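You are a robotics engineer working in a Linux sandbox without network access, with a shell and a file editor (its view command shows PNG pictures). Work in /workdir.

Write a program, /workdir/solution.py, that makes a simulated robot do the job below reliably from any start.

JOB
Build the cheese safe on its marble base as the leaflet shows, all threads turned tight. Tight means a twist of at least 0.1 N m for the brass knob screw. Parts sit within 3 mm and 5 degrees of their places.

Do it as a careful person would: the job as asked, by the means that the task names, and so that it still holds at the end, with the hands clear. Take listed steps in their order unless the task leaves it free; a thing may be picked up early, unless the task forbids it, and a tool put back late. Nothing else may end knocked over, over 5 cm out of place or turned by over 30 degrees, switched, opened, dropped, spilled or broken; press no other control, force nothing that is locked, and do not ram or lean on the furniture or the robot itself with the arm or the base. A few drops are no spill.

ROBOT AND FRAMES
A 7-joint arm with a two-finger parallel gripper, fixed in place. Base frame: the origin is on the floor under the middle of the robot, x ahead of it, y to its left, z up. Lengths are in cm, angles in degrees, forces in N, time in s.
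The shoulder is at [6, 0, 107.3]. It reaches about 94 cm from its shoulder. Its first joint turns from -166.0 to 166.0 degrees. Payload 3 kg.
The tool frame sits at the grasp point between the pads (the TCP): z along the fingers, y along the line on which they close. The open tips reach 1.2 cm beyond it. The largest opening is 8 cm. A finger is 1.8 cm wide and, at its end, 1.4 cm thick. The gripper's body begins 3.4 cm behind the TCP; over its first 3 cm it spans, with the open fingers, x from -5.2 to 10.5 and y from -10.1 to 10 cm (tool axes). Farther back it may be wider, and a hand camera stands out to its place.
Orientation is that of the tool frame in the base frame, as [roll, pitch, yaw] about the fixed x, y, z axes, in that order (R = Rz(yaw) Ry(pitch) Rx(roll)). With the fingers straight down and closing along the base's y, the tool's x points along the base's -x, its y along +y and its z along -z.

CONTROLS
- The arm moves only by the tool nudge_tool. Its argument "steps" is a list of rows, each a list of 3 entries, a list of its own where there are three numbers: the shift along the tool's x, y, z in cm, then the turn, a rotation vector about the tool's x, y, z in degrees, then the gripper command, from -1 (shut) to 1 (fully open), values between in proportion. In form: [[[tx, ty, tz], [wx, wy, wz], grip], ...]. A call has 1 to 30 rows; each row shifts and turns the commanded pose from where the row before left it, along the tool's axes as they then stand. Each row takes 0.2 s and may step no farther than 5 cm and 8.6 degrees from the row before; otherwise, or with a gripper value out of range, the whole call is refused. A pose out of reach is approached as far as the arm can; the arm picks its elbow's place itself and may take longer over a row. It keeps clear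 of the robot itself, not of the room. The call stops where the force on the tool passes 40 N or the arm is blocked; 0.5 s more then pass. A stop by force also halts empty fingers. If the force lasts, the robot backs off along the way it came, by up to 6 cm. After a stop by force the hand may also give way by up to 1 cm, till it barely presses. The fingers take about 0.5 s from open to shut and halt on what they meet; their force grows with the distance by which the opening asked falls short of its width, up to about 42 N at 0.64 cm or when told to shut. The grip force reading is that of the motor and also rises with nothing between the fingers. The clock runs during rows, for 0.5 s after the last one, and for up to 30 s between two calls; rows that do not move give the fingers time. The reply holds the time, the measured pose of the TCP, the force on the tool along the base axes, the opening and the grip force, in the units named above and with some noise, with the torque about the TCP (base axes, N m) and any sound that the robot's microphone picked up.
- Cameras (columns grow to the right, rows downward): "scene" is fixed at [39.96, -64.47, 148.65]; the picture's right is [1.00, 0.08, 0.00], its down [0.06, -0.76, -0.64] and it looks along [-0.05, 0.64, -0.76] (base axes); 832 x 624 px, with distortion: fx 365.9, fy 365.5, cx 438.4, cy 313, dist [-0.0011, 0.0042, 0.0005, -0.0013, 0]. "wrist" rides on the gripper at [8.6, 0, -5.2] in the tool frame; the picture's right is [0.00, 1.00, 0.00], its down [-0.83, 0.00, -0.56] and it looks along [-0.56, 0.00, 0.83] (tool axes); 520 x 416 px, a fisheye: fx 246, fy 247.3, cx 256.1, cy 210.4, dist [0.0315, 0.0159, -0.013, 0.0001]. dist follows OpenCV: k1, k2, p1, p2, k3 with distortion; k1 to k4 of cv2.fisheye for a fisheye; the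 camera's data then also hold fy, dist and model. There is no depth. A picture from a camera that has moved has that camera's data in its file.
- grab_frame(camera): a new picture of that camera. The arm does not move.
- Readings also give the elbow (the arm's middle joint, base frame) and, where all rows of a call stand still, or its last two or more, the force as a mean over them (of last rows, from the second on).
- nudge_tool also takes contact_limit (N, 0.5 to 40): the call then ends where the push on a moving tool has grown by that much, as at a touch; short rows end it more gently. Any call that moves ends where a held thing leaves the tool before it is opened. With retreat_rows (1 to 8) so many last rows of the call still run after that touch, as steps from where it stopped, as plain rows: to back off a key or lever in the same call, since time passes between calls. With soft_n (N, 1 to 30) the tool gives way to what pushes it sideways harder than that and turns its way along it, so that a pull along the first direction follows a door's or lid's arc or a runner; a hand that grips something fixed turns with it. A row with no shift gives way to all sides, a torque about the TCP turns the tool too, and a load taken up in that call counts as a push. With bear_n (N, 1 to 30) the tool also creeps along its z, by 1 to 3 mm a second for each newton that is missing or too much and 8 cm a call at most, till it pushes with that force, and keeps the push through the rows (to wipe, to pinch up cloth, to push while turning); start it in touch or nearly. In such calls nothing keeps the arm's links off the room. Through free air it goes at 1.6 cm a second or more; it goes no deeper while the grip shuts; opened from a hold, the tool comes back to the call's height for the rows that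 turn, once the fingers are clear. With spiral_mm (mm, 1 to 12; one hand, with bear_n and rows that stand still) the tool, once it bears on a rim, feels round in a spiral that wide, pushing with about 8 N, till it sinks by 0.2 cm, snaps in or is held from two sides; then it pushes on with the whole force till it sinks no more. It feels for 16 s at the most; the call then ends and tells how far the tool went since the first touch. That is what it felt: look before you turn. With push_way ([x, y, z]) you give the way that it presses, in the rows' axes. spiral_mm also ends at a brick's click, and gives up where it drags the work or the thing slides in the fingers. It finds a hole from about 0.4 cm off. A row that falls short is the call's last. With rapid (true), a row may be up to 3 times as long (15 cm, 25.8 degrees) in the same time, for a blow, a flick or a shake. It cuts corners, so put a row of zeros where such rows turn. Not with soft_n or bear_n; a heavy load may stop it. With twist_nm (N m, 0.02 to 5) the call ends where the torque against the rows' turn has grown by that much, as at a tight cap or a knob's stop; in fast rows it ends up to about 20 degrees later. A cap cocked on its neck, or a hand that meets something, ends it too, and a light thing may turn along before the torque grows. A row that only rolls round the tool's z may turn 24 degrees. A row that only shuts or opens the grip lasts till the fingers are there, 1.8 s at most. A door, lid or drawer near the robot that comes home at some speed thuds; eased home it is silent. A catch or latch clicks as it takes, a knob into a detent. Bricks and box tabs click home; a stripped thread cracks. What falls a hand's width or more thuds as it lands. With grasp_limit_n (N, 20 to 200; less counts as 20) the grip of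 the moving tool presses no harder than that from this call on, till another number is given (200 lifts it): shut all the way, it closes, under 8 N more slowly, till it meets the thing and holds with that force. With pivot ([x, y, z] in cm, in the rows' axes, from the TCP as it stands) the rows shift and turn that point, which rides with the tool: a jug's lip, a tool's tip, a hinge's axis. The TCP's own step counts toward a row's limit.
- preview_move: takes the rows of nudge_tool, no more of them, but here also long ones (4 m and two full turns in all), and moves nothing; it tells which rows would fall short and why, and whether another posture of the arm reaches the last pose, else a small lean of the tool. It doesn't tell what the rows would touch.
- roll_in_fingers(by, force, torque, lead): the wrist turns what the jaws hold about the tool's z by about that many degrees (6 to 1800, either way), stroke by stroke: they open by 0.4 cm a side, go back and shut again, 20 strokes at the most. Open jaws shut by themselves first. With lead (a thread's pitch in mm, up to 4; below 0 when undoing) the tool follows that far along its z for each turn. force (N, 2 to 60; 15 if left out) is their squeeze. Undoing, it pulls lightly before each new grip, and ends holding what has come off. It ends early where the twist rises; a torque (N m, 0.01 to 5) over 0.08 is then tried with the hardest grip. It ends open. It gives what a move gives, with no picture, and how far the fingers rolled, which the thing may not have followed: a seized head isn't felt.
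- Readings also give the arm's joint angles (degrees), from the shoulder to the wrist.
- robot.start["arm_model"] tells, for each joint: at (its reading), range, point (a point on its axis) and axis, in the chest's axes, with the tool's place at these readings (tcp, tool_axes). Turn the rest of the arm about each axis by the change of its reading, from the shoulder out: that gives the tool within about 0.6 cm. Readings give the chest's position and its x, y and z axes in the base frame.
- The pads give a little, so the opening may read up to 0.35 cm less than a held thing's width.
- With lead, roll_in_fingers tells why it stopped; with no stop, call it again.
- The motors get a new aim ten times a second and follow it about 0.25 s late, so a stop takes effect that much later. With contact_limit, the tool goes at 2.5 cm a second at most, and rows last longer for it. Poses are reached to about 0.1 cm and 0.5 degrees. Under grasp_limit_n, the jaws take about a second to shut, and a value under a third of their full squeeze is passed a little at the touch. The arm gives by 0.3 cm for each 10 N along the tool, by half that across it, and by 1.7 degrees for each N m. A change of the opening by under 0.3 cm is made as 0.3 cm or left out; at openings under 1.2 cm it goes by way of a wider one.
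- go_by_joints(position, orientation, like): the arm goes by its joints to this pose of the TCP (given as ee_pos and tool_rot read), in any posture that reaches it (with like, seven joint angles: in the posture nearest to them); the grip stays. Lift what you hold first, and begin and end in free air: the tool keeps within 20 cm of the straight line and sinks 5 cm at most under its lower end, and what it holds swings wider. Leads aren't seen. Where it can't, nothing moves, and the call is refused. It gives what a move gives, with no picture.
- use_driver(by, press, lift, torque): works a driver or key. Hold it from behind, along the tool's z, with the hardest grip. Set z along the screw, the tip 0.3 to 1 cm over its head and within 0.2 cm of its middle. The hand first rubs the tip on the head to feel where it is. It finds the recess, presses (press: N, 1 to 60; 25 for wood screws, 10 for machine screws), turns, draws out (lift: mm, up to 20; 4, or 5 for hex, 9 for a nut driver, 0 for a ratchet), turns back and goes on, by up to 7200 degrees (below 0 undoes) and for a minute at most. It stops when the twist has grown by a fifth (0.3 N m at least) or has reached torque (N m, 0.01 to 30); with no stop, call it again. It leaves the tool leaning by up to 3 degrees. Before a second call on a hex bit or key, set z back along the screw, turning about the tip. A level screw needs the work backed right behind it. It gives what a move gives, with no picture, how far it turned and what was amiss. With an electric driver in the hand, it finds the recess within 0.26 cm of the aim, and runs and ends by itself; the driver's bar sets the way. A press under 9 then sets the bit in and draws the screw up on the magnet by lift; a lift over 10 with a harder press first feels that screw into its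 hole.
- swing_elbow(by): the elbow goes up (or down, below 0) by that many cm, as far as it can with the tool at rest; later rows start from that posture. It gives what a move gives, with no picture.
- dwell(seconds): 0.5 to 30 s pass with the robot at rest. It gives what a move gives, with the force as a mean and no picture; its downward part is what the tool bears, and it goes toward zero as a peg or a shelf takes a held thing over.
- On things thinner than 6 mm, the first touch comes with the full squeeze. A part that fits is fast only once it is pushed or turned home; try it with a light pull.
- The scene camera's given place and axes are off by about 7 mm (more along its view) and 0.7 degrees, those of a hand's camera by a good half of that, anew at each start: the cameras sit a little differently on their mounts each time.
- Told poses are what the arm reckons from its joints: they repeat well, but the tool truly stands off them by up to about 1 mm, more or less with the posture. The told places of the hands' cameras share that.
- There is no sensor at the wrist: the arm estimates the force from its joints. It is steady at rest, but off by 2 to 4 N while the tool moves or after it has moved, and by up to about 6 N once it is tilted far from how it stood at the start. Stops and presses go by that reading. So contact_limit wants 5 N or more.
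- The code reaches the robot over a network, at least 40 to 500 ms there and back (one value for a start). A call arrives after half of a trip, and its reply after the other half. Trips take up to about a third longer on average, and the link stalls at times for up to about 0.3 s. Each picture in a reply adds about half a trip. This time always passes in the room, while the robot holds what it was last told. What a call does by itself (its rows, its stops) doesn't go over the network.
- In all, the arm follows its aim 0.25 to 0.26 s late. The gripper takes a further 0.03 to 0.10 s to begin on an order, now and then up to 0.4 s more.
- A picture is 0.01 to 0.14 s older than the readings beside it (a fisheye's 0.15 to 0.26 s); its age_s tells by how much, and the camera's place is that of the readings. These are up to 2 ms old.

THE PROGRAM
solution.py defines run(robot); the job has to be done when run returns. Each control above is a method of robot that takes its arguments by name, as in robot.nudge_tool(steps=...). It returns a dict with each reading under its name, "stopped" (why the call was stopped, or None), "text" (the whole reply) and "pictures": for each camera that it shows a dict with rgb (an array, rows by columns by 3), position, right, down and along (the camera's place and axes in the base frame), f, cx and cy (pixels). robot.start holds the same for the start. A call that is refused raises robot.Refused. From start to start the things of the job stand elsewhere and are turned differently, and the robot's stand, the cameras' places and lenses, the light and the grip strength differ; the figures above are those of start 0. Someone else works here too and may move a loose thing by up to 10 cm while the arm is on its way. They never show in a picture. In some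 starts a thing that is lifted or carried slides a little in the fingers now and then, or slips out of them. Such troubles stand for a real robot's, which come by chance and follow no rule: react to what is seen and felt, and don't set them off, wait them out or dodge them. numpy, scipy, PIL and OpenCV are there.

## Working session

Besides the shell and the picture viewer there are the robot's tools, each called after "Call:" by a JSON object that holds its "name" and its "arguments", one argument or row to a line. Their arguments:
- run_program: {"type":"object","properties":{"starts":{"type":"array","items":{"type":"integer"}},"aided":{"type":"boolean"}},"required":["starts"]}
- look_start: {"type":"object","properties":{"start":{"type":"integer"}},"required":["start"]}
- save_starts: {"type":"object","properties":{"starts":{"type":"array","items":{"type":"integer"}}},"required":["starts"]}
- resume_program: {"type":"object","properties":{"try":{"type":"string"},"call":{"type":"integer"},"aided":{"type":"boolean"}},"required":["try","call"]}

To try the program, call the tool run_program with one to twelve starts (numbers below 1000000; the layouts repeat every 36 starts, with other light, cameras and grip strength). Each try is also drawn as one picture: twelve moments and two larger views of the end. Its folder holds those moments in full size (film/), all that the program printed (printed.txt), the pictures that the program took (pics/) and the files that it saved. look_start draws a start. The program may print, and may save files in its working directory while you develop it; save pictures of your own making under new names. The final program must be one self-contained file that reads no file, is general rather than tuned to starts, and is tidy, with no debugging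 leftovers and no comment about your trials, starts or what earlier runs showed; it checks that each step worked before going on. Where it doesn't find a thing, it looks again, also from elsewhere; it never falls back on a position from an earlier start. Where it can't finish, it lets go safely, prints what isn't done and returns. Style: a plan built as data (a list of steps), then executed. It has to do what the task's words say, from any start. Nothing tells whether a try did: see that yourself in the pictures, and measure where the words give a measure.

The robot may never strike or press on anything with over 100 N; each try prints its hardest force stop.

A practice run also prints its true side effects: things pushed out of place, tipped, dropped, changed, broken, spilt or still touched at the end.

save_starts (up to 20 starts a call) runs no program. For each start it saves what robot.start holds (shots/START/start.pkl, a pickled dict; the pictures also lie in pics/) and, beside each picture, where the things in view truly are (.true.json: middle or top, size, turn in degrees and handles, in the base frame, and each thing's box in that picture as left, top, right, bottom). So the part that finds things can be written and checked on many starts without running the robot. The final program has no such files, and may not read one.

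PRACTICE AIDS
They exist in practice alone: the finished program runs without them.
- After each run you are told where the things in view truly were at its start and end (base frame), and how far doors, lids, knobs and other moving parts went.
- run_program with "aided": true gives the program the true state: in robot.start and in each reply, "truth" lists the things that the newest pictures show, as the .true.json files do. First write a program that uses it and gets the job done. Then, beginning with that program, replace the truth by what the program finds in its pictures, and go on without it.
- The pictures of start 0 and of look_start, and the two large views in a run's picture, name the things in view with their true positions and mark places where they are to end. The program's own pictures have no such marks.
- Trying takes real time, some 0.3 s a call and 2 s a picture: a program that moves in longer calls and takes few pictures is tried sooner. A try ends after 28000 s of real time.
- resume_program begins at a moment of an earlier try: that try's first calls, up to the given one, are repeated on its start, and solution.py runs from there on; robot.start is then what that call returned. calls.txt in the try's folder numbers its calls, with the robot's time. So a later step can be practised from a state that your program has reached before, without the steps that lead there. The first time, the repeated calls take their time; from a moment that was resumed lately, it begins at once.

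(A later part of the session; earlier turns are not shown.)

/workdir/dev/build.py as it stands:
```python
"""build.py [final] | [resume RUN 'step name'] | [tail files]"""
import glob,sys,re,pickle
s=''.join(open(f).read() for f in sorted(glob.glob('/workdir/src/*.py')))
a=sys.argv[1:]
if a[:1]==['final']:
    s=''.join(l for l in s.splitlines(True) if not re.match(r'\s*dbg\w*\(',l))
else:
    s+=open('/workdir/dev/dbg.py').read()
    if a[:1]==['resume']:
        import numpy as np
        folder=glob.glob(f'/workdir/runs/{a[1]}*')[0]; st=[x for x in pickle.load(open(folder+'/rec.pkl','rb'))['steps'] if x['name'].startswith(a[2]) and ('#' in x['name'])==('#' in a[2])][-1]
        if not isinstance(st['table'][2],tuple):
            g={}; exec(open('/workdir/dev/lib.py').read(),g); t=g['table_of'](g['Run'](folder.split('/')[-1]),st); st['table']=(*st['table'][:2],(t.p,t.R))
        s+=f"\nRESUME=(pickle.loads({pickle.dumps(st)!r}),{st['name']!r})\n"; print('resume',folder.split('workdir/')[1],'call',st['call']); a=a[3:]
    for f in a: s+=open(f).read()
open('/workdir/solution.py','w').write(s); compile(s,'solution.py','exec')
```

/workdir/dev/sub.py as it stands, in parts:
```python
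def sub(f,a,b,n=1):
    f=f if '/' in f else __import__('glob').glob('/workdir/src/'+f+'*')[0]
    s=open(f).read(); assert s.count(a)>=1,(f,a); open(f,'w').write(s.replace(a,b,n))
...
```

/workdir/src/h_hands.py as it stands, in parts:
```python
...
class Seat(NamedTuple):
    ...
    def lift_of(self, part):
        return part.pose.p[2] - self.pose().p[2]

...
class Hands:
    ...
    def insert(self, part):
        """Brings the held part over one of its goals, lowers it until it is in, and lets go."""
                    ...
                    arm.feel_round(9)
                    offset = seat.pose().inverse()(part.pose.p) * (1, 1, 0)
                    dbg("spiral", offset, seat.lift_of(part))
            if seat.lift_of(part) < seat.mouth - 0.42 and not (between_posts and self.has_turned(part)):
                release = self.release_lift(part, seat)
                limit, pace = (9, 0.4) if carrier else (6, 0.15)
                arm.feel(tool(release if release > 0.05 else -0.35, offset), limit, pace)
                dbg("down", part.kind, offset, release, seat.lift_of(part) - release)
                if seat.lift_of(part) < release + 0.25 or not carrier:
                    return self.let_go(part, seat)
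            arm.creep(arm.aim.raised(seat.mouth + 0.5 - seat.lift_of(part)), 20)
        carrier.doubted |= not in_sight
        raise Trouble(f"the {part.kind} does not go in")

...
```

```bash
cd /workdir; cat src/i_job.py
```

```text
# --------------------------------------------------------------------------------------- job

# For the parts that go over the rod: the height of the foot at the end, and the farthest that it may drop.
ON_ROD = {"sleeve": (SLAB, 11), "shelf": (SLAB + SLEEVE_HIGH, 7), "roof": (ROOF_SEAT, 0), "knob": (KNOB_SEAT, 0.3)}
TWIST = 0.35            # N m, for the knob screw


class Job:
    """The steps of the job. Each raises Trouble if it did not work, and can then be run again."""

    def __init__(self, robot):
        self.robot, self.arm = robot, Arm(robot)
        self.bench = Bench(self.arm)
        self.hands = Hands(self.bench)
        self.base = self.views = None

    def find_base(self):
        bench = self.bench
        self.views = bench.survey()
        bench.things, bench.table_z = [], table_height_of(self.views)
        bench.table_tint = table_tint_of(self.views, bench.table_z)
        if not bench.discover("base", bench.chart(self.views), rough=True):
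            raise Trouble("the base was not found")
        self.base = bench.one("base")
        if not bench.calibrate():
            raise Trouble("the base could not be measured")
        for view in self.views:
            view.tool = skewed(view.tool, self.arm.skew)

    def find_parts(self):
        bench = self.bench
        chart = bench.chart(self.views or bench.survey(turned=-8))
        self.views = None
        bench.find_table(chart)
        missing = [kind for kind in LOOKS if not bench.all(kind) and not bench.discover(kind, chart)]
        if set(missing) - {"leaflet"}:
            raise Trouble("not found: " + ", ".join(missing))

    def slide_on(self, kind):
        """Puts a part over the rod; first slides the base aside if the rod is in the arm's way to it."""
        hands, part, (height, drop) = self.hands, self.bench.one(kind), ON_ROD[kind]
        seats = Seat(self.base, Pose(height * Z), ROD_TOP - height, drop).turned(90 if kind == "roof" else 30)
        if kind != "knob" and not (part.carrier or part.lost or part.fallen):
            if kind == "roof":      # in the hand it hides most of the view
                self.views_round(self.base, 45)
            hands.make_way(self.base, lambda: 0.1 - hands.best_grasp(part, seats, -1)[0], 12, *BY_ROD)
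        hands.transfer(part, seats)

    def make_room(self):
        """Brings the base within reach, and slides the knob away if the safe would leave no room to take it."""
        knob = self.bench.one("knob")
        self.hands.bring_base_near()

        def lack():
            return 4.8 - norm(np.maximum(np.abs(self.base.pose.inverse()(knob.pose.p)[:2]) - 9.2, 0))

        self.hands.make_way(knob, lack, 9, [grasp for _, grasp in grasps_of(knob, Pose())], HANDLING["knob"].width)

    def next_of(self, kind):
        """Of the parts of a kind that are not in the safe, one that is astray but not hemmed in, or the nearest."""
        return min((part for part in self.bench.all(kind) if part.lost or part.carrier is not self.base),
                   key=lambda part: (part.hemmed_in, isinstance(part.carrier, Thing) and not part.lost,
                                     norm(part.pose.p - SHOULDER)))

    def views_round(self, thing, *yaws):
        self.arm.grip(OPEN)
        return [self.hands.see(thing, lambda: Pose(thing.pose.p, pointing(azimuth(thing.pose.p) + yaw)))
                for yaw in yaws or (-35, 55, 145)]

    def read_grooves(self):
        """Finds which way each post's grooves face."""
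        bench, stand = self.bench, self.bench.one("stand")
        views = self.views_round(stand)
        for post in bench.load(stand):
            fits = [bench.fit(post, views, (0.15, 0.15, 0.03, 0.5, 0.5, 2), post.pose @ Pose.upright((0, 0, 0), yaw))
                    for yaw in range(0, 360, 90)]
            post.pose = max(fits, key=lambda fit: fit.quality).pose
            bench.mend_grooves(post, views)

    def set_post(self, corner):
        x, y = corner
        place = Pose.upright((x, y, SOCKET_FLOOR), heading((-x, -y)) - 45)
        self.hands.transfer(self.next_of("post"), [Seat(self.base, place, SLAB - SOCKET_FLOOR)])

    def measure_leans(self):
        """Measures how the posts lean in their sockets, and returns the views."""
        bench, views = self.bench, self.views_round(self.base)
        for post in bench.all("post"):
            post.pose = bench.fit(post, views, (0.02, 0.02, 0.02, 0.5, 0.5, 1), moves=LEANT_IN_HOLE, enough=0.75).pose
        self.hands.troubled = False
        return views

    def check_posts(self):
        """Measures the posts, and sets one anew if its grooves do not face the other posts."""
        bench = self.bench
        for corner in CORNERS:
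            if all(post.lost or post.carrier is not self.base or norm(post.place.p[:2] - corner) > 2
                   for post in bench.all("post")):
                self.set_post(corner)
        views = self.measure_leans()
        for post in bench.all("post"):
            if bench.mend_grooves(post, views):
                post.hand_to(None)
                post.fallen = True
                raise Trouble("a post is turned the wrong way")

    def bring_rack_near(self):
        """Draws the rack nearer by its nearest panel if the hand could not get at the farthest."""
        rack, rule = self.bench.one("rack"), HANDLING["panel"]
        panels = sorted(self.bench.load(rack), key=lambda panel: norm(panel.pose.p - SHOULDER))
        if panels:
            tops = [(*panel.place.p[:2], RACK_HIGH + rule.height + 0.9) for panel in panels]
            grasps = [panels[0].place @ Pose(rule.height * Z, pointing(yaw)) for yaw in (0, 180)]
            most = int(9 - 2 * norm(rack.slid)) / 2     # it has to end within 5 cm of its place
            self.hands.make_way(rack, lambda: lack_of_reach(rack.pose(tops)), most, grasps, rule.width, panels[0])

    def set_panel(self, side):
        self.bring_rack_near()
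        panel = self.next_of("panel")
        if self.hands.troubled and panel.carrier is self.bench.one("rack") and not panel.lost:
            self.measure_leans()
        tops = [min((post.place(POST_HIGH * Z) for post in self.bench.all("post")),
                    key=lambda top: norm(top[:2] - CORNERS[corner % 4])) for corner in (side, side + 1)]
        place = Pose.upright((*(tops[0] + tops[1])[:2] / 2, SLAB), heading(tops[1] - tops[0]))
        self.hands.transfer(panel, Seat(self.base, place, POST_TOP - SLAB, 3).turned(180))

    def bring_block_near(self):
        """Draws the screwdriver's block nearer if the hand could not lift the screwdriver out."""
        block, driver = self.bench.one("block"), self.bench.one("driver")
        if driver.carrier is block:
            self.hands.make_way(block, lambda: lack_of_reach(driver.pose(DRIVER_OUT)), 9, *BY_BLOCK)

    def push_block_back(self):
        block = self.bench.one("block")
        if norm(block.slid) > 2.5:
            self.hands.slide(block, -block.slid, *BY_BLOCK)

    def set_screw(self):
        """Puts the screw into the knob, turns it down with the fingers and feels how high its head stands."""
        arm, hands, base, screw = self.arm, self.hands, self.base, self.bench.one("screw")
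        self.bring_block_near()
        if screw not in self.bench.memory:
            self.bench.memorise(screw, [0.7 * screw.pose.p + 0.3 * base.pose.p, base.pose.p])
        hands.transfer(screw, Seat(base, Pose((KNOB_TOP - 0.9) * Z), 0.9, 0.4).turned(30))

        def tool():
            return Pose(base.pose((KNOB_TOP + 1.75) * Z), pointing(azimuth(base.pose.p) + 45))

        hands.see(base, tool)
        arm.grip(2.2)
        arm.creep(tool().raised(3))
        self.bench.confirm(base, arm.picture(), 0.15)
        arm.move(tool().raised(3))
        arm.creep(tool())
        arm.grip(0)
        if arm.width < 0.25:
            screw.lost = True
            raise Trouble("the screw is not in the knob")
        for _ in range(3):
            arm.note(self.robot.roll_in_fingers(by=720, force=15, torque=0.06, lead=0.8))
            if arm.stopped:
                break
        arm.grip(2.2)
        arm.lift(4, 9)
        top = hands.touch(base.pose((KNOB_TOP + 0.4) * Z), tool().R) - KNOB_TOP
        dbg("screw top", top)
        screw.lost = top < 0.15
        if not 0.15 < top < 0.65:
            raise Trouble("the screw did not run in")
        screw.place = Pose((KNOB_TOP - 1.3) * Z)

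    def take_driver(self):
        """Takes the screwdriver from its block, along its axis."""
        arm, bench, hands, driver = self.arm, self.bench, self.hands, self.bench.one("driver")
        if driver.home:
            hands.transfer(driver, hands.rests(driver))
        self.bring_block_near()
        arm.grip(OPEN)
        views = []
        for yaw in (0, 90):
            R = min((pointing(driver.pose.yaw + yaw + flip) for flip in (0, 180)),
                    key=lambda R: abs(wrist_roll(Pose(driver.pose.p, R)) - 45))
            views.append(hands.see(driver, lambda: Pose(driver.pose.p - 2 * toward(hand_yaw(R)), R)))
        driver.home = driver.home or Seat(driver.carrier, driver.place, BLOCK_HIGH - driver.place.p[2], 0.5)
        bench.fit_lean(driver, views, 0)
        hands.pick(driver, driver.home.turned(180))

    def tighten(self):
        arm, bench, hands, base, driver = self.arm, self.bench, self.hands, self.base, self.bench.one("driver")
        rule = HANDLING["driver"]
        self.take_driver()

        def tool(offset=np.zeros(3)):
            R = pointing(azimuth(base.pose.p) + 45)
            return Pose(base.pose(offset + (KNOB_TOP + 1.0) * Z) - R @ driver.place.p, R)

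        def check_hold(view):
            hands.measure_hold(driver, view)
            if arm.width < rule.width - 0.3 or tilt_of(driver.place) > 3:
                raise Trouble("the screwdriver has shifted in the fingers")

        check_hold(hands.see(base, tool))
        for offset in OFFSETS[:6]:
            arm.creep(tool())
            view = arm.picture()
            check_hold(view)
            bench.confirm(base, view, 0.15)
            arm.move(tool(offset))
            reply = self.robot.use_driver(by=720, press=10, lift=4, torque=TWIST)
            arm.note(reply)
            depth = driver.pose.p[2] - base.pose.p[2] - KNOB_TOP
            dbg("driven", reply.get("turned"), arm.stopped, depth)
            arm.move(arm.aim.raised(1.5))
            if "twist" in (reply["stopped"] or "") and depth < 0.7:
                return
        raise Trouble("the screw did not come tight")

    def return_driver(self):
        driver = self.bench.one("driver")
        self.hands.transfer(driver, self.hands.rests(driver))

    def withdraw(self):
        """Sets down what the hand still holds, and takes the hand up and away."""
        if self.hands.held:
            self.hands.put_away(self.hands.held)
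        if self.bench.table:
            self.bench.fly(self.arm.aim)


PLAN = [("find the base", Job.find_base),
        ("find the parts", Job.find_parts),
        ("slide the sleeve over the rod", Job.slide_on, "sleeve"),
        ("slide the shelf over the rod", Job.slide_on, "shelf"),
        ("make room to work", Job.make_room),
        ("see how the posts are turned", Job.read_grooves),
        *[(f"set post {i + 1}", Job.set_post, corner) for i, corner in enumerate(CORNERS)],
        ("check the posts", Job.check_posts),
        *[(f"slide in panel {side + 1}", Job.set_panel, side) for side in range(4)],
        ("put on the roof", Job.slide_on, "roof"),
        ("put on the knob", Job.slide_on, "knob"),
        ("run the screw into the knob", Job.set_screw),
        ("tighten the screw", Job.tighten),
        ("put the screwdriver back", Job.return_driver),
        ("push its block back", Job.push_block_back),
        ("take the hand away", Job.withdraw)]


def attempt(job, name, step, *arguments):
    """Runs a step until it has worked, twelve times at the most; tells whether it did."""
    dbg_step(job, name)
    for failures in range(12):
        try:
            if failures:
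                job.hands.recover()
            job.hands.take_stock()
            step(job, *arguments)
            return True
        except Exception as trouble:        # whatever it is, the hand has to get clear and try again
            print(f"{name}: {trouble}")
            dbg_trouble(name, trouble)
    return False


def run(robot):
    job = Job(robot)
    for index, entry in enumerate(PLAN):
        if not attempt(job, *entry):
            attempt(job, *PLAN[-1])
            print("Not done: " + "; ".join(name for name, *_ in PLAN[index:-1]) + ".")
            return
    print("The cheese safe is built.")
```

```bash
cd /workdir; cat > /tmp/p.py <<'EOF'
import sys
sys.path.insert(0,'dev')
from sub import *
sub('h', """                if seat.lift_of(part) < release + 0.25 or not carrier:
""", """                slack = 1.2 if part.kind == "driver" else 0.25 + 0.2 * self.mishaps
                if seat.lift_of(part) < release + slack or not carrier:
""")
EOF
python3 /tmp/p.py; python3 dev/build.py; python3 dev/lint.py; sed -n 800,891p src/h_hands.py; cat src/f_arm.py
```

```text
unused globals ['run']
unread attrs set()
undefined set()
2920 lines
        elif self.held and self.mishaps > 1:
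            self.goals = self.mishaps > 2 and part.fallen and self.beds(part) or self.rests(part)
            self.insert(part)

    def is_seated(self, part, seat):
        """Whether a part that got away is seen in a seat."""
        carrier, fell = seat.carrier, part.place
        view = self.bench.look_from(Pose(seat.pose().p, pointing(azimuth(fell.p))))
        if carrier.kind in LOOSE_HOLDERS:
            self.bench.confirm(carrier, view)
        was = carrier.pose
        part.place, part.carrier, part.lost = seat.place, carrier, False
        if self.sits(part, view) or self.bench.confirm(carrier, view) and self.sits(part, view):
            part.fallen = False
        else:
            carrier.pose, part.place, part.carrier, part.lost = was, fell, None, True
        return not part.lost

    def retrieve(self, part):
        """Finds a part that got away: in its seat, back in its holder or wherever it fell."""
        arm, bench = self.arm, self.bench
        part.hand_to(None)
        part.hemmed_in = False
        bench.fly(arm.aim)
        arm.grip(OPEN)
        for seat in () if part.misses else (self.bound_for, part.home):
            if seat and seat.carrier and norm((seat.pose().p - part.pose.p)[:2]) < 3 and self.is_seated(part, seat):
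                return
        bench.trace(part)

    # Bringing things within reach

    def hold_on(self, base):
        """The grasps by which the safe can be slid, their width, and what the fingers may come close to."""
        return *(BY_HUB if self.bench.roofed(base) else BY_ROD), *self.bench.load(base)

    def bring_base_near(self):
        """Draws the base nearer if the hand could not get over its far side."""
        base = self.bench.one("base")
        self.make_way(base, lambda: lack_of_reach(base.pose(OVER_SIDES)), 14, *self.hold_on(base))

    def make_way(self, holder, lack, most, *hold):
        """If lack() is above zero, slides a holder over free table, by so much at the most, to where it is not.

        Tells whether it was slid.
        """
        bench, was = self.bench, holder.pose
        if self.held or lack() <= 0:
            return False
        cloud, half = bench.surroundings(holder, *bench.load(holder)).cloud, holder.shape.cloud[:, :2].max(0)

        def merit(shift):
            beyond = [np.abs(was.shifted(share * shift).inverse()(cloud)[:, :2]) - half for share in (0.3, 0.65, 1)]
            corners = was.shifted(shift)([(x, y, 0) for x, y in rectangle(*2 * half)])
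            room = min(1.5, min(map(bench.from_edge, corners)) + 1, *(b.max(1).min() for b in beyond))
            if room < 0:
                return -np.inf
            holder.pose = was.shifted(shift)
            return room - 0.1 * norm(shift) - 3 * max(lack() + 0.5, 0)

        shift = max([np.zeros(3)] + [length * toward(angle) for length in np.linspace(most / 9, most, 9)
                                     for angle in range(0, 360, 15)], key=merit)
        dbg("make way", holder.kind, shift, merit(shift), lack())
        holder.pose = was
        if shift.any():
            self.slide(holder, shift, *hold)
        return shift.any()

    def slide(self, holder, shift, grasps, width, *gripped):
        """Slides a holder over the table by one of the grasps, given in its frame."""
        arm, bench, opening = self.arm, self.bench, min(OPEN, width + 2)
        others = bench.surroundings(holder, *gripped)

        def merit(grasp):
            tool = holder.pose @ grasp
            return (min(self.ease([tool], opening, others), spare_reach(tool.shifted(shift)))
                    - 0.002 * abs(wrist_roll(tool)) - 0.004 * tilt_of(tool))

        grasp = max(grasps, key=merit)
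        dbg("slide", holder.kind, shift, merit(grasp), tilt_of(grasp))
        arm.grip(opening)
        self.see(holder, lambda: holder.pose @ grasp)
        arm.creep(within_reach((holder.pose @ grasp).raised(4), 0.3))
        arm.creep(holder.pose @ grasp)
        arm.grip(0)
        start = arm.pose.p
        if abs(arm.width - width) < 0.3:
            arm.feel(arm.aim.shifted(shift), 30, 0.25)
        arm.grip(opening)
        moved = (arm.pose.p - start) * (1, 1, 0)
        holder.pose, holder.slid = holder.pose.shifted(moved), holder.slid + moved
        arm.lift(5, 9)


# --------------------------------------------------------------------------------------- arm

SHOULDER = np.array([6.0, 0.0, 107.3])
UPPER_ARM, FOREARM, HAND_LONG, WRIST_OFFSET, LINK_RADIUS = 32.65, 39.25, 20.7, 8.8, 5.8
DOWN = np.diag([-1.0, 1.0, -1.0])
OPEN, TIP, FINGER_HALF = 8.0, 1.2, 0.9
HAND_BOXES = np.array([[(-2.4, -10.4, -10), (2.4, 10.4, -3.4)],      # palm
                       [(0, -1.5, -10), (10.5, 1.5, -4.8)],          # camera
                       [(-5.3, -3.0, -10), (0, 3.0, -4.5)],          # its counterpart
                       [(-3.7, -10.2, -16), (3.7, 0, -10)]])         # the lug on the flange


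class Trouble(Exception):
    """A step did not go as planned."""


def azimuth(p):
    return heading(p - SHOULDER)


def around(distance, angle, z):
    """The point at that distance and azimuth from the shoulder, and at that height."""
    return SHOULDER * (1, 1, 0) + distance * toward(angle) + z * Z


def pointing(yaw, tilt=0.0):
    """Fingers down with the camera behind the given heading, then tipped toward that heading."""
    return turn(yaw * Z) @ DOWN @ turn(-tilt * Y)


def hand_yaw(R):
    return heading(-(swing(R[:, 2], -Z) @ R)[:, 0])


def tilt_of(tool):
    return angle_between(tool.R[:, 2], -Z)


def wrist_of(tool):
    """Where the wrist joint sits for a pose of the tool."""
    along = tool.R[:, 2]
    back = tool.p - HAND_LONG * along
    out = back - SHOULDER
    return back - WRIST_OFFSET * unit(out - along * (out @ along))


def elbow_of(wrist):
    """Where the elbow sits when it is at its highest."""
    span, out = min(norm(wrist - SHOULDER), UPPER_ARM + FOREARM), unit(wrist - SHOULDER)
    ahead = (span ** 2 + UPPER_ARM ** 2 - FOREARM ** 2) / (2 * span)
    return SHOULDER + ahead * out + np.sqrt(max(UPPER_ARM ** 2 - ahead ** 2, 0)) * unit(Z - out[2] * out)


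def spare_reach(tool):
    return UPPER_ARM + FOREARM - norm(wrist_of(tool) - SHOULDER)


def lack_of_reach(points):
    """By how much the farthest of the points is too far for a hand that points straight down."""
    return 0.4 - min(spare_reach(Pose(point, DOWN)) for point in points)


def spare_bend(tool):
    """How far the wrist is from bending over backward, as it does where the fingers point away from the robot."""
    outward, sideways, _ = turn(-azimuth(tool.p) * Z) @ tool.R[:, 2]
    return 60 * max(min(0.78, norm((tool.p - SHOULDER)[:2]) / 62) - outward, abs(sideways) - 0.75 * outward)


def wrist_roll(tool):
    """The hand's heading relative to the arm, unwrapped about the middle of the last joint's range."""
    return wrap(hand_yaw(tool.R) - azimuth(tool.p) - 45) + 45


def spare_roll(tool):
    return 164 - abs(wrist_roll(tool) - 45) - 0.6 * max(0.0, tilt_of(tool) - 15)


def within_reach(tool, spare=1.2):
    """The pose, drawn toward the robot as far as the arm's length asks."""
    for _ in range(3):
        tool = tool.shifted(-max(0.0, spare - spare_reach(tool)) * toward(azimuth(tool.p)))
    return tool


def finger_boxes(opening):
    inner = opening / 2
    return np.array([[(-half, a, low), (half, b, high)]
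                     for half, thick, low, high in ((FINGER_HALF, 1.4, -TIP, TIP), (1.1, 2.7, -3.4, -TIP))
                     for a, b in ((inner, inner + thick), (-inner - thick, -inner))])


def cloud_of(boxes):
    shape = Shape()
    for low, high in boxes:
        shape.block(low, high)
    return shape.cloud


BODY_CLOUD = cloud_of(HAND_BOXES)


@cache
def finger_cloud(opening):
    return cloud_of(finger_boxes(opening))


def hand_cloud(opening):
    return np.vstack([BODY_CLOUD, finger_cloud(opening)])


def clearance(tool, opening, cloud):
    """How far the hand and the forearm stay from the points. The fingers' gap counts fourfold."""
    cloud = cloud[np.abs(cloud[:, :2] - tool.p[:2]).max(1) < 35]
    if not len(cloud):
        return 20.0
    local = tool.inverse()(cloud)

    def gap(beyond):
        beyond = np.ascontiguousarray(beyond.T)
        return (np.linalg.norm(np.maximum(beyond, 0), axis=0) + np.minimum(beyond.max(0), 0)).min(initial=20)

    close = local[np.abs(local).max(1) < 9]
    gaps = [gap(np.maximum(low - local, local - high)) for low, high in HAND_BOXES]
    gaps += [4 * gap(np.maximum(low - close, close - high)) for low, high in finger_boxes(opening)]
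    gaps.append(gap(np.c_[np.hypot(local[:, 0], local[:, 1]) - 5.3, np.abs(local[:, 2] + 18.5) - 8.7]))

    wrist = wrist_of(tool)
    elbow = elbow_of(wrist)
    fork = wrist + 7.5 * unit(np.cross(wrist - elbow, tool.R[:, 2]))
    for a, b in ((wrist, elbow), (fork, elbow), (wrist, fork)):
        share = np.clip((cloud - a) @ (b - a) / norm(b - a) ** 2, 0, 1)
        gaps.append(np.linalg.norm(cloud - a - share[:, None] * (b - a), axis=1).min() - LINK_RADIUS)
    return min(gaps)


def eased(length, pace, first, last):
    """Shares of a way, in steps that grow from first to pace and shrink again to last."""
    rising, falling = [], []
    while sum(rising) + sum(falling) < length or not falling:
        up, down = min(pace, first * 1.8 ** len(rising)), min(pace, last * 1.8 ** len(falling))
        if down <= up or not falling:
            falling.append(down)
        else:
            rising.append(up)
    steps = np.array(rising + falling[::-1])
    return np.cumsum(steps) / steps.sum()


def station_of(pose):
    """A pose of the tool as numbers that can be blended: its place, its heading and its tilt."""
    yaw = hand_yaw(pose.R)
    return np.r_[pose.p, yaw, turn_of(pointing(yaw).T @ pose.R)]


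def pose_at(station):
    return Pose(station[:3], pointing(station[3]) @ turn(station[4:]))


def through(stations, pace):
    """Poses along the way through the stations, at most a pace apart, with a soft start and end."""
    legs = np.diff(stations, axis=0)
    turns = np.abs(legs[:, 3]) + np.linalg.norm(legs[:, 4:], axis=1)
    marks = np.r_[0, np.cumsum(np.maximum(np.linalg.norm(legs[:, :3], axis=1), turns * pace / 7.5) + 1e-6)]
    stops = marks[-1] * eased(marks[-1], pace, min(0.7, pace), min(0.3, pace))
    return [pose_at(station) for station in np.array([np.interp(stops, marks, c) for c in np.transpose(stations)]).T]


def straight(start, end, pace):
    a, b = station_of(start), station_of(end)
    b[3] = a[3] + wrap(b[3] - a[3])
    return through([a, b], pace)


def skewed(tool, skew):
    """A pose of the tool with the small lean, about the arm's line and across it, that its joints do not tell."""
    return Pose(tool.p, turn(turn(azimuth(tool.p) * Z) @ np.r_[skew, 0]) @ tool.R)


class Arm:
    """The robot's controls in terms of poses."""

    def __init__(self, robot):
        self.robot, self.opening, self.last_view, self.skew = robot, OPEN, None, np.zeros(2)
        self.note(robot.start)
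        self.told_mount = self.mount = self.pose.inverse() @ told_camera(robot.start["pictures"]["wrist"])

    def note(self, reply, aim=None, pressing=False):
        """Takes over a reply. The aim is the commanded pose, which the arm follows in small jumps."""
        told = Pose(reply["ee_pos"], Rotation.from_euler("xyz", reply["tool_rot"], degrees=True).as_matrix())
        self.pose = skewed(told, self.skew)
        self.width, self.stopped = reply["width"], reply["stopped"]
        self.last_joint, self.elbow = reply["joint angles"][6], reply["elbow"]
        if aim is None or self.stopped:
            self.aim = self.pose
        elif pressing:
            self.aim = aim
        else:
            self.aim = Pose(self.pose.p + np.clip(aim.p - self.pose.p, -0.08, 0.08),
                            turn(np.clip(turn_of(aim.R @ self.pose.R.T), -0.33, 0.33)) @ self.pose.R)
        dbg_reply(reply)

    def follow(self, path, pressing=False, opening=None, **options):
        """Goes through the poses and then rests, with a new opening if one is given; tells whether it got there."""
        poses, grips = [self.aim, *path], [self.opening] * len(path)
        self.opening = self.opening if opening is None else float(np.clip(opening, 0, OPEN))
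        poses, grips = poses + [poses[-1]] * 3, grips + [self.opening] * 3
        for i in range(0, len(grips), 30):
            batch = poses[i:i + 31]
            told = [skewed(pose, -self.skew) for pose in batch]
            steps = [a.inverse() @ b for a, b in zip(told, told[1:])]
            rows = [[s.p.tolist(), turn_of(s.R).tolist(), 2 * grip / OPEN - 1] for s, grip in zip(steps, grips[i:])]
            self.note(self.robot.nudge_tool(steps=rows, **options), batch[-1], pressing)
            if "left the tool" in (self.stopped or ""):
                raise Trouble("it slipped out of the fingers")
            if self.stopped:
                return False
        return True

    def go(self, path, **options):
        """A move that expects to meet nothing."""
        if not self.follow(path, **options):
            raise Trouble(f"the arm was stopped ({self.stopped})")

    def move(self, goal, pace=2.0):
        self.go(straight(self.aim, goal, pace))

    def creep(self, goal, limit=9.0):
        """A slow move among things that expects to meet nothing."""
        spare = min(1.2, spare_reach(self.aim), spare_reach(goal))
        self.go([within_reach(pose, spare) for pose in straight(self.aim, goal, 1.5)], contact_limit=limit)

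    def feel(self, goal, limit=6.0, pace=0.2):
        """A slow straight move that ends at a touch; tells whether it got to the goal."""
        return self.follow(straight(self.aim, goal, pace), pressing=True, contact_limit=limit)

    def feel_round(self, force):
        """Bears down on what the tool touches, and feels in a spiral for where it sinks in."""
        self.follow([], bear_n=force, spiral_mm=5, push_way=(-self.pose.R[2]).tolist())

    def stations_to(self, goal):
        """The present station and the goal's, turned the way round that the last joint can go."""
        a, b = station_of(self.aim), station_of(goal)
        rolled = wrap(wrist_roll(self.aim) + self.last_joint) - self.last_joint
        b[3] = a[3] + wrist_roll(goal) + azimuth(goal.p) - rolled - azimuth(self.aim.p)
        return a, b

    def raise_elbow(self):
        """Brings the elbow back up if it has swivelled aside."""
        sag = elbow_of(wrist_of(self.pose))[2] - self.elbow[2]
        if sag > 4 and tilt_of(self.pose) < 30:
            dbg("elbow", sag)
            self.note(self.robot.swing_elbow(by=sag), self.aim)

    def lift(self, by, limit=15.0):
        self.creep(within_reach(self.aim.raised(by), 0.3), limit)

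    def grip(self, opening):
        self.follow([], True, opening)

    def picture(self):
        picture = self.robot.grab_frame(camera="wrist")["pictures"]["wrist"]
        self.pose = skewed(Pose(self.pose.p, told_camera(picture).R @ self.told_mount.R.T), self.skew)
        self.last_view = View(picture, self.pose, self.width, self.mount)
        return self.last_view
```

```bash
cd /workdir; python3 dev/build.py final; python3 dev/lint.py; grep -c dbg solution.py; python3 -c "import ast;ast.parse(open('solution.py').read())"; head -30 solution.py
```

```text
unused globals ['run']
unread attrs set()
undefined set()
2920 lines
0
"""Builds the cheese safe on its marble base.

Parts are found in the wrist camera's pictures and measured by fitting their edges. The camera's
mount is calibrated on the base first. Lengths are in cm, angles in degrees, forces in N.
"""
from copy import copy
from functools import cache
from heapq import heappop, heappush
from itertools import count as counter, islice, product
from operator import itemgetter
from typing import NamedTuple

import cv2
import numpy as np
from scipy import ndimage
from scipy.optimize import least_squares
from scipy.spatial import cKDTree
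from scipy.spatial.transform import Rotation

# ---------------------------------------------------------------------------------- geometry

X, Y, Z = np.eye(3)
by_first = itemgetter(0)


def turn(vector):
    """The rotation matrix of a rotation vector."""
    return Rotation.from_rotvec(np.asarray(vector, float), degrees=True).as_matrix()
```

Call:
{"name": "run_program", "arguments": {
  "starts": [73,74,75,76,77,78,79,80]
}}

```text
start 73: the program ran to its end; ended at 1220 s after 440 calls; force stops 0; side effects: none; picture: runs/070_start73/film.png
truly, at the start (base frame, cm): marble base middle [47.3, 50.0, 82.1], turned -41.0 degrees; beech spacer sleeve middle [35.6, 41.4, 76.1], turned 82.0 degrees; round cheese shelf middle [25.7, 55.0, 75.1], turned 157.0 degrees; grooved post middle [10.1, 66.6, 80.8], turned -59.0 degrees; grooved post middle [13.2, 61.5, 80.8], turned -59.0 degrees; grooved post middle [18.3, 64.6, 80.8], turned -59.0 degrees; grooved post middle [15.2, 69.8, 80.8], turned -59.0 degrees; gauze panel middle [62.4, 34.5, 79.7], turned -33.0 degrees; gauze panel middle [64.6, 37.9, 79.7], turned -33.0 degrees; gauze panel middle [66.7, 41.2, 79.7], turned -33.0 degrees; gauze panel middle [68.9, 44.6, 79.7], turned -33.0 degrees; green safe roof middle [34.9, 72.6, 75.4], turned 138.0 degrees; white china knob middle [53.5, 20.8, 75.0], turned 151.0 degrees; post holder middle [14.2, 65.6, 75.1], turned -59.0 degrees
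truly, at the end (base frame, cm): marble base middle [47.3, 50.0, 82.1], turned -41.0 degrees; beech spacer sleeve middle [47.2, 50.0, 78.3], turned 70.0 degrees; round cheese shelf middle [47.3, 50.0, 81.5], turned 134.0 degrees; grooved post middle [48.0, 40.1, 80.8], turned 49.0 degrees; grooved post middle [57.2, 50.7, 80.8], turned 138.0 degrees; gauze panel middle [52.6, 45.4, 81.1], turned 49.0 degrees; gauze panel middle [51.9, 55.3, 81.1], turned 139.0 degrees; green safe roof middle [47.3, 49.9, 87.6], turned 139.0 degrees; white china knob middle [47.3, 49.9, 90.0], turned 172.0 degrees; brass knob screw middle [47.3, 50.0, 90.5], turned -1.0 degrees; cross screwdriver middle [76.6, 28.7, 84.8], turned -103.0 degrees; screwdriver holder middle [76.1, 25.8, 76.2], turned -11.0 degrees; panel holder middle [65.7, 39.6, 75.3], turned -33.0 degrees
The cheese safe is built.

start 74: the program ran to its end; ended at 1667 s after 595 calls; force stops 0; side effects: none; picture: runs/070_start74/film.png
truly, at the start (base frame, cm): marble base middle [46.0, 51.3, 82.1], turned -137.0 degrees; beech spacer sleeve middle [32.7, 32.9, 76.1], turned -39.0 degrees; round cheese shelf middle [20.6, 58.2, 75.1], turned -69.0 degrees; grooved post middle [5.0, 67.6, 80.8], turned -37.0 degrees; grooved post middle [9.8, 64.0, 80.8], turned -37.0 degrees; grooved post middle [13.4, 68.8, 80.8], turned -37.0 degrees; grooved post middle [8.7, 72.4, 80.8], turned -37.0 degrees; gauze panel middle [56.3, 32.6, 79.7], turned -43.0 degrees; gauze panel middle [59.0, 35.5, 79.7], turned -43.0 degrees; gauze panel middle [61.8, 38.4, 79.7], turned -43.0 degrees; gauze panel middle [64.5, 41.3, 79.7], turned -43.0 degrees; green safe roof middle [34.2, 72.3, 75.4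], turned -46.0 degrees; white china knob middle [68.9, 49.1, 75.0], turned -135.0 degrees; brass knob screw middle [70.1, 24.0, 78.0], turned -58.0 degrees; post holder middle [9.2, 68.2, 75.1], turned -37.0 degrees
truly, at the end (base frame, cm): marble base middle [46.0, 51.3, 82.1], turned -137.0 degrees; beech spacer sleeve middle [46.0, 51.3, 78.3], turned -176.0 degrees; round cheese shelf middle [46.1, 51.3, 81.5], turned -116.0 degrees; grooved post middle [46.4, 61.2, 80.8], turned -137.0 degrees; grooved post middle [45.7, 41.4, 80.8], turned 43.0 degrees; grooved post middle [56.0, 51.0, 80.8], turned 133.0 degrees; gauze panel middle [50.8, 46.2, 81.1], turned 43.0 degrees; gauze panel middle [51.2, 56.1, 81.1], turned 133.0 degrees; green safe roof middle [46.0, 51.3, 87.6], turned -47.0 degrees; white china knob middle [46.0, 51.3, 90.0], turned 178.0 degrees; brass knob screw middle [46.0, 51.3, 90.5], turned -163.0 degrees; cross screwdriver middle [74.8, 27.1, 84.8], turned -154.0 degrees; screwdriver holder middle [72.4, 25.5, 76.2], turned -57.0 degrees; panel holder middle [60.4, 37.0, 75.3], turned -43.0 degrees; leaflet middle [75.0, 68.6, 87.3], turned -44.0 degrees
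slide the sleeve over the rod: it slipped out of the fingers
set post 3: it slipped out of the fingers
set post 3: it slipped out of the fingers
run the screw into the knob: it slipped out of the fingers
tighten the screw: the screwdriver has shifted in the fingers
The cheese safe is built.

start 75: the program ran to its end; ended at 1369 s after 464 calls; force stops 0; side effects: none; picture: runs/070_start75/film.png
truly, at the start (base frame, cm): marble base middle [48.4, 55.5, 82.1], turned -49.0 degrees; beech spacer sleeve middle [58.8, 27.5, 76.1], turned 140.0 degrees; round cheese shelf middle [24.1, 59.2, 75.1], turned -46.0 degrees; grooved post middle [12.0, 72.0, 80.8], turned -59.0 degrees; grooved post middle [15.1, 66.8, 80.8], turned -59.0 degrees; grooved post middle [20.2, 70.0, 80.8], turned -59.0 degrees; grooved post middle [17.1, 75.1, 80.8], turned -59.0 degrees; gauze panel middle [59.9, 37.2, 79.7], turned -38.0 degrees; gauze panel middle [62.4, 40.3, 79.7], turned -38.0 degrees; gauze panel middle [64.9, 43.5, 79.7], turned -38.0 degrees; gauze panel middle [67.4, 46.6, 79.7], turned -38.0 degrees; green safe roof middle [30.6, 84.3, 75.4], turned -55.0 degrees; white china knob middle [44.5, 37.1, 75.0], turned -168.0 degrees; brass knob screw middle [71.6, 25.5, 78.0], turned -41.0 degrees; panel holder middle [63.6, 41.9, 75.3], turned -38.0 degrees; cross screwdriver middle [75.4, 29.9, 84.8], turned -135.0 degrees
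truly, at the end (base frame, cm): marble base middle [48.4, 55.5, 82.1], turned -49.0 degrees; beech spacer sleeve middle [48.4, 55.5, 78.3], turned -92.0 degrees; round cheese shelf middle [48.4, 55.5, 81.5], turned -89.0 degrees; grooved post middle [47.6, 45.6, 80.8], turned 41.0 degrees; grooved post middle [58.3, 54.8, 80.8], turned 130.0 degrees; gauze panel middle [52.9, 50.2, 81.1], turned 41.0 degrees; gauze panel middle [53.7, 60.1, 81.1], turned 131.0 degrees; green safe roof middle [48.4, 55.5, 87.6], turned 41.0 degrees; white china knob middle [48.4, 55.5, 90.0], turned -158.0 degrees; brass knob screw middle [48.4, 55.5, 90.5], turned -6.0 degrees; cross screwdriver middle [75.5, 29.7, 84.8], turned -166.0 degrees; screwdriver holder middle [73.6, 27.8, 76.2], turned -41.0 degrees; panel holder middle [63.6, 41.9, 75.3], turned -38.0 degrees
The cheese safe is built.

start 76: the program ran to its end; ended at 1153 s after 445 calls; force stops 0; side effects: none; picture: runs/070_start76/film.png
truly, at the start (base frame, cm): marble base middle [48.5, 50.2, 82.1], turned -44.0 degrees; beech spacer sleeve middle [59.1, 30.8, 76.1], turned -25.0 degrees; round cheese shelf middle [30.1, 56.0, 75.1], turned -49.0 degrees; grooved post middle [15.1, 65.3, 80.8], turned -40.0 degrees; grooved post middle [19.7, 61.4, 80.8], turned -40.0 degrees; grooved post middle [23.5, 66.0, 80.8], turned -40.0 degrees; grooved post middle [18.9, 69.9, 80.8], turned -40.0 degrees; gauze panel middle [65.0, 38.2, 79.7], turned -40.0 degrees; gauze panel middle [67.6, 41.3, 79.7], turned -40.0 degrees; gauze panel middle [70.1, 44.3, 79.7], turned -40.0 degrees; gauze panel middle [72.7, 47.4, 79.7], turned -40.0 degrees; green safe roof middle [35.3, 82.5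, 75.4], turned 155.0 degrees; white china knob middle [81.4, 30.6, 75.0], turned 166.0 degrees; brass knob screw middle [65.1, 16.7, 78.0], turned -39.0 degrees; post holder middle [19.3, 65.6, 75.1], turned -40.0 degrees
truly, at the end (base frame, cm): marble base middle [48.5, 50.2, 82.1], turned -44.0 degrees; beech spacer sleeve middle [48.4, 50.2, 78.3], turned -9.0 degrees; round cheese shelf middle [48.4, 50.2, 81.5], turned -86.0 degrees; grooved post middle [38.6, 49.9, 80.8], turned -43.0 degrees; grooved post middle [48.2, 60.0, 80.8], turned -133.0 degrees; grooved post middle [48.7, 40.3, 80.8], turned 46.0 degrees; grooved post middle [58.4, 50.4, 80.8], turned 136.0 degrees; gauze panel middle [43.7, 45.1, 81.1], turned 137.0 degrees; gauze panel middle [53.5, 45.4, 81.1], turned 46.0 degrees; gauze panel middle [53.3, 55.2, 81.1], turned 137.0 degrees; green safe roof middle [48.5, 50.2, 87.6], turned 47.0 degrees; white china knob middle [48.5, 50.2, 90.0], turned 62.0 degrees; brass knob screw middle [48.5, 50.2, 90.5], turned 4.0 degrees; cross screwdriver middle [69.0, 21.2, 84.8], turned -159.0 degrees; screwdriver holder middle [67.0, 19.2, 76.2], turned -40.0 degrees; panel holder middle [66.7, 42.1, 75.3], turned -41.0 degrees
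The cheese safe is built.

start 77: the program ran to its end; ended at 1258 s after 473 calls; force stops 0; side effects: none; picture: runs/070_start77/film.png
truly, at the start (base frame, cm): marble base middle [46.7, 45.5, 82.1], turned -50.0 degrees; beech spacer sleeve middle [40.2, 31.0, 76.1], turned -106.0 degrees; round cheese shelf middle [26.6, 50.1, 75.1], turned -46.0 degrees; grooved post middle [18.1, 66.7, 80.8], turned -48.0 degrees; grooved post middle [22.1, 62.2, 80.8], turned -48.0 degrees; grooved post middle [26.6, 66.3, 80.8], turned -48.0 degrees; grooved post middle [22.5, 70.7, 80.8], turned -48.0 degrees; gauze panel middle [59.9, 31.3, 79.7], turned -46.0 degrees; gauze panel middle [62.7, 34.1, 79.7], turned -46.0 degrees; gauze panel middle [65.6, 36.9, 79.7], turned -46.0 degrees; gauze panel middle [68.5, 39.6, 79.7], turned -46.0 degrees; green safe roof middle [38.1, 77.9, 75.4], turned 60.0 degrees; white china knob middle [57.4, 15.5, 75.0], turned 36.0 degrees; cross screwdriver middle [72.5, 22.1, 84.8], turned -112.0 degrees; screwdriver holder middle [71.7, 19.4, 76.2], turned -18.0 degrees
truly, at the end (base frame, cm): marble base middle [46.7, 45.5, 82.1], turned -50.0 degrees; beech spacer sleeve middle [46.7, 45.4, 78.3], turned -107.0 degrees; round cheese shelf middle [46.7, 45.5, 81.5], turned -60.0 degrees; grooved post middle [36.9, 46.3, 80.8], turned -50.0 degrees; grooved post middle [47.6, 55.4, 80.8], turned -140.0 degrees; grooved post middle [45.9, 35.6, 80.8], turned 40.0 degrees; grooved post middle [56.6, 44.6, 80.8], turned 130.0 degrees; gauze panel middle [51.2, 40.1, 81.1], turned 40.0 degrees; green safe roof middle [46.8, 45.4, 87.6], turned -140.0 degrees; white china knob middle [46.8,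 45.5, 90.0], turned 75.0 degrees; brass knob screw middle [46.7, 45.5, 90.5], turned 6.0 degrees; cross screwdriver middle [72.3, 22.0, 84.8], turned -86.0 degrees; screwdriver holder middle [71.8, 19.4, 76.2], turned -18.0 degrees; panel holder middle [64.2, 35.5, 75.3], turned -46.0 degrees
The cheese safe is built.

start 78: the program ran to its end; ended at 1689 s after 712 calls; force stops 0; side effects: none; picture: runs/070_start78/film.png
truly, at the start (base frame, cm): marble base middle [39.6, 39.6, 82.1], turned -45.0 degrees; beech spacer sleeve middle [61.7, 34.9, 76.1], turned 30.0 degrees; round cheese shelf middle [19.8, 46.4, 75.1], turned 147.0 degrees; grooved post middle [6.8, 60.4, 80.8], turned -61.0 degrees; grooved post middle [9.8, 55.2, 80.8], turned -61.0 degrees; grooved post middle [15.0, 58.1, 80.8], turned -61.0 degrees; grooved post middle [12.1, 63.3, 80.8], turned -61.0 degrees; gauze panel middle [48.4, 21.6, 79.7], turned -43.0 degrees; gauze panel middle [51.2, 24.5, 79.7], turned -43.0 degrees; gauze panel middle [53.9, 27.4, 79.7], turned -43.0 degrees; gauze panel middle [56.7, 30.3, 79.7], turned -43.0 degrees; green safe roof middle [32.2, 72.2, 75.4], turned 39.0 degrees; white china knob middle [44.0, 12.1, 75.0], turned -91.0 degrees; brass knob screw middle [59.6, 12.6, 78.0], turned -40.0 degrees; post holder middle [10.9, 59.2, 75.1], turned -61.0 degrees; panel holder middle [52.5, 25.9, 75.3], turned -43.0 degrees
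truly, at the end (base frame, cm): marble base middle [39.6, 39.6, 82.1], turned -45.0 degrees; beech spacer sleeve middle [39.6, 39.6, 78.3], turned -131.0 degrees; round cheese shelf middle [39.6, 39.6, 81.5], turned 127.0 degrees; grooved post middle [39.6, 29.7, 80.8], turned 45.0 degrees; grooved post middle [49.5, 39.6, 80.8], turned 135.0 degrees; gauze panel middle [44.5, 34.6, 81.1], turned 45.0 degrees; gauze panel middle [44.6, 44.5, 81.1], turned 135.0 degrees; green safe roof middle [39.6, 39.5, 87.6], turned 45.0 degrees; white china knob middle [39.6, 39.5, 90.0], turned -77.0 degrees; brass knob screw middle [39.6, 39.6, 90.5], turned -14.0 degrees; cross screwdriver middle [63.3, 17.0, 84.8], turned -134.0 degrees; screwdriver holder middle [61.5, 14.8, 76.2], turned -40.0 degrees; panel holder middle [52.5, 25.9, 75.3], turned -43.0 degrees; leaflet middle [69.7, 57.7, 87.3], turned -57.0 degrees
slide the sleeve over the rod: the sleeve does not go in
slide the sleeve over the rod: the sleeve does not go in
slide the sleeve over the rod: 'NoneType' object has no attribute 'doubted'
slide the sleeve over the rod: it slipped out of the fingers
The cheese safe is built.

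start 79: the program ran to its end; ended at 1290 s after 451 calls; force stops 0; side effects: none; picture: runs/070_start79/film.png
truly, at the start (base frame, cm): marble base middle [48.7, 55.9, 82.1], turned -45.0 degrees; beech spacer sleeve middle [44.1, 41.5, 76.1], turned 161.0 degrees; round cheese shelf middle [25.8, 59.9, 75.1], turned -52.0 degrees; grooved post middle [13.6, 71.9, 80.8], turned -33.0 degrees; grooved post middle [18.6, 68.6, 80.8], turned -33.0 degrees; grooved post middle [21.9, 73.6, 80.8], turned -33.0 degrees; grooved post middle [16.9, 76.9, 80.8], turned -33.0 degrees; gauze panel middle [61.9, 42.9, 79.7], turned -51.0 degrees; gauze panel middle [65.0, 45.4, 79.7], turned -51.0 degrees; gauze panel middle [68.1, 48.0, 79.7], turned -51.0 degrees; gauze panel middle [71.2, 50.5, 79.7], turned -51.0 degrees; green safe roof middle [35.6, 82.2, 75.4], turned -152.0 degrees; white china knob middle [54.9, 31.2, 75.0], turned 171.0 degrees
truly, at the end (base frame, cm): marble base middle [48.8, 55.9, 82.1], turned -45.0 degrees; round cheese shelf middle [48.8, 55.8, 81.5], turned -55.0 degrees; grooved post middle [38.9, 55.8, 80.8], turned -45.0 degrees; grooved post middle [48.7, 46.0, 80.8], turned 45.0 degrees; grooved post middle [58.7, 55.9, 80.8], turned 135.0 degrees; gauze panel middle [43.8, 60.8, 81.1], turned 45.0 degrees; gauze panel middle [43.8, 50.9, 81.1], turned 135.0 degrees; gauze panel middle [53.7, 50.9, 81.1], turned 45.0 degrees; gauze panel middle [53.7, 60.8, 81.1], turned 135.0 degrees; green safe roof middle [48.7, 55.8, 87.6], turned -45.0 degrees; white china knob middle [48.7, 55.8, 90.0], turned 179.0 degrees; cross screwdriver middle [75.2, 36.9, 84.8], turned -142.0 degrees; screwdriver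 holder middle [73.0, 35.0, 76.2], turned -50.0 degrees; panel holder middle [65.3, 44.7, 75.3], turned -51.0 degrees; leaflet middle [75.6, 76.6, 87.3], turned -44.0 degrees
The cheese safe is built.

start 80: the program ran to its end; ended at 1224 s after 427 calls; force stops 0; side effects: none; picture: runs/070_start80/film.png
truly, at the start (base frame, cm): marble base middle [50.2, 36.1, 82.1], turned -45.0 degrees; beech spacer sleeve middle [47.8, 21.0, 76.1], turned -168.0 degrees; round cheese shelf middle [29.5, 41.1, 75.1], turned -37.0 degrees; grooved post middle [15.2, 54.2, 80.8], turned -56.0 degrees; grooved post middle [18.6, 49.2, 80.8], turned -56.0 degrees; grooved post middle [23.5, 52.6, 80.8], turned -56.0 degrees; grooved post middle [20.2, 57.5, 80.8], turned -56.0 degrees; gauze panel middle [64.2, 21.7, 79.7], turned -41.0 degrees; gauze panel middle [66.8, 24.7, 79.7], turned -41.0 degrees; gauze panel middle [69.4, 27.8, 79.7], turned -41.0 degrees; gauze panel middle [72.0, 30.8, 79.7], turned -41.0 degrees; green safe roof middle [41.9, 60.3, 75.4], turned 130.0 degrees; white china knob middle [56.1, 16.3, 75.0], turned -102.0 degrees; brass knob screw middle [73.9, 7.1, 78.0], turned -17.0 degrees; cross screwdriver middle [75.5, 12.7, 84.8], turned -111.0 degrees; panel holder middle [68.1, 26.3, 75.3], turned -41.0 degrees
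truly, at the end (base frame, cm): marble base middle [50.2, 36.1, 82.1], turned -45.0 degrees; beech spacer sleeve middle [50.1, 36.1, 78.3], turned -152.0 degrees; round cheese shelf middle [50.2, 36.0, 81.5], turned -51.0 degrees; grooved post middle [40.3, 36.0, 80.8], turned -44.0 degrees; grooved post middle [50.2, 46.0, 80.8], turned -134.0 degrees; grooved post middle [50.2, 26.2, 80.8], turned 44.0 degrees; grooved post middle [60.1, 36.1, 80.8], turned 135.0 degrees; gauze panel middle [55.1, 31.1, 81.1], turned 45.0 degrees; gauze panel middle [55.2, 41.0, 81.1], turned -45.0 degrees; green safe roof middle [50.2, 36.0, 87.6], turned 135.0 degrees; white china knob middle [50.2, 36.0, 90.0], turned -57.0 degrees; brass knob screw middle [50.2, 36.1, 90.5], turned -28.0 degrees; cross screwdriver middle [75.3, 12.6, 84.8], turned -83.0 degrees; screwdriver holder middle [74.8, 10.0, 76.2], turned -17.0 degrees; panel holder middle [68.1, 26.3, 75.3], turned -41.0 degrees
The cheese safe is built.
```

```bash
cd /workdir; ls runs/070_start78 | head; ls runs/070_start78/pics | wc -l; sed -n 1,140p runs/070_start78/calls.txt | cut -c1-170 | awk 'NR>25'
```

```text
calls.txt
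film
film.png
pics
printed.txt
solution.py
370
26 47.1 s grab_frame
27 53.4 s nudge_tool
28 53.5 s grab_frame
29 58.6 s nudge_tool
30 58.6 s grab_frame
31 63.8 s nudge_tool
32 63.9 s grab_frame
33 69.3 s nudge_tool
34 69.4 s grab_frame
35 73.9 s nudge_tool
36 74.0 s grab_frame
37 77.5 s nudge_tool
38 81.6 s nudge_tool
39 85.9 s nudge_tool
40 88.0 s nudge_tool
41 89.6 s nudge_tool
42 121.0 s nudge_tool
43 124.9 s nudge_tool
44 125.0 s grab_frame
45 133.1 s nudge_tool
46 133.2 s grab_frame
47 135.0 s nudge_tool
48 136.4 s nudge_tool
49 139.5 s nudge_tool
50 140.9 s nudge_tool
51 147.7 s nudge_tool
52 149.9 s nudge_tool
53 150.0 s grab_frame
54 152.4 s nudge_tool
55 154.8 s nudge_tool
56 154.9 s grab_frame
57 156.6 s nudge_tool
58 159.2 s nudge_tool
59 161.6 s nudge_tool
60 164.2 s nudge_tool
61 164.3 s grab_frame
62 166.0 s nudge_tool
63 168.6 s nudge_tool
64 170.8 s nudge_tool
65 173.2 s nudge_tool
66 173.4 s grab_frame
67 175.2 s nudge_tool
68 177.7 s nudge_tool
69 180.1 s nudge_tool
70 182.6 s nudge_tool
71 182.7 s grab_frame
72 184.4 s nudge_tool
73 187.0 s nudge_tool
74 189.4 s nudge_tool
75 191.9 s nudge_tool
76 192.0 s grab_frame
77 193.9 s nudge_tool
78 196.0 s nudge_tool
79 197.6 s nudge_tool
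80 197.7 s grab_frame
81 199.7 s nudge_tool
82 201.7 s nudge_tool
83 203.2 s nudge_tool
84 203.3 s grab_frame
85 205.1 s nudge_tool
86 207.6 s nudge_tool
87 209.9 s nudge_tool
88 212.5 s nudge_tool
89 212.6 s grab_frame
90 214.3 s nudge_tool
91 216.1 s nudge_tool
92 217.7 s nudge_tool
93 217.7 s grab_frame
94 219.5 s nudge_tool
95 222.1 s nudge_tool
96 224.8 s nudge_tool
97 227.5 s nudge_tool
98 227.6 s grab_frame
99 229.6 s nudge_tool
100 232.2 s nudge_tool
101 234.6 s nudge_tool
102 237.1 s nudge_tool
103 237.2 s grab_frame
104 239.0 s nudge_tool
105 241.2 s nudge_tool
106 242.8 s nudge_tool
107 242.9 s grab_frame
108 244.9 s nudge_tool
109 246.5 s nudge_tool
110 248.1 s nudge_tool
111 248.2 s grab_frame
112 250.0 s nudge_tool
113 252.6 s nudge_tool
114 254.9 s nudge_tool
115 257.4 s nudge_tool
116 257.5 s grab_frame
117 259.5 s nudge_tool
118 261.5 s nudge_tool
119 263.1 s nudge_tool
120 264.3 s nudge_tool
121 266.5 s nudge_tool
122 268.1 s nudge_tool
123 268.2 s grab_frame
124 270.2 s nudge_tool
125 272.6 s nudge_tool
126 272.7 s grab_frame
127 274.5 s nudge_tool
128 277.1 s nudge_tool
129 279.6 s nudge_tool
130 282.1 s nudge_tool
131 282.2 s grab_frame
132 283.9 s nudge_tool
133 286.5 s nudge_tool
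134 289.3 s nudge_tool
135 292.0 s nudge_tool
136 292.1 s grab_frame
137 293.9 s nudge_tool
138 296.5 s nudge_tool
139 298.9 s nudge_tool
140 301.4 s nudge_tool
```

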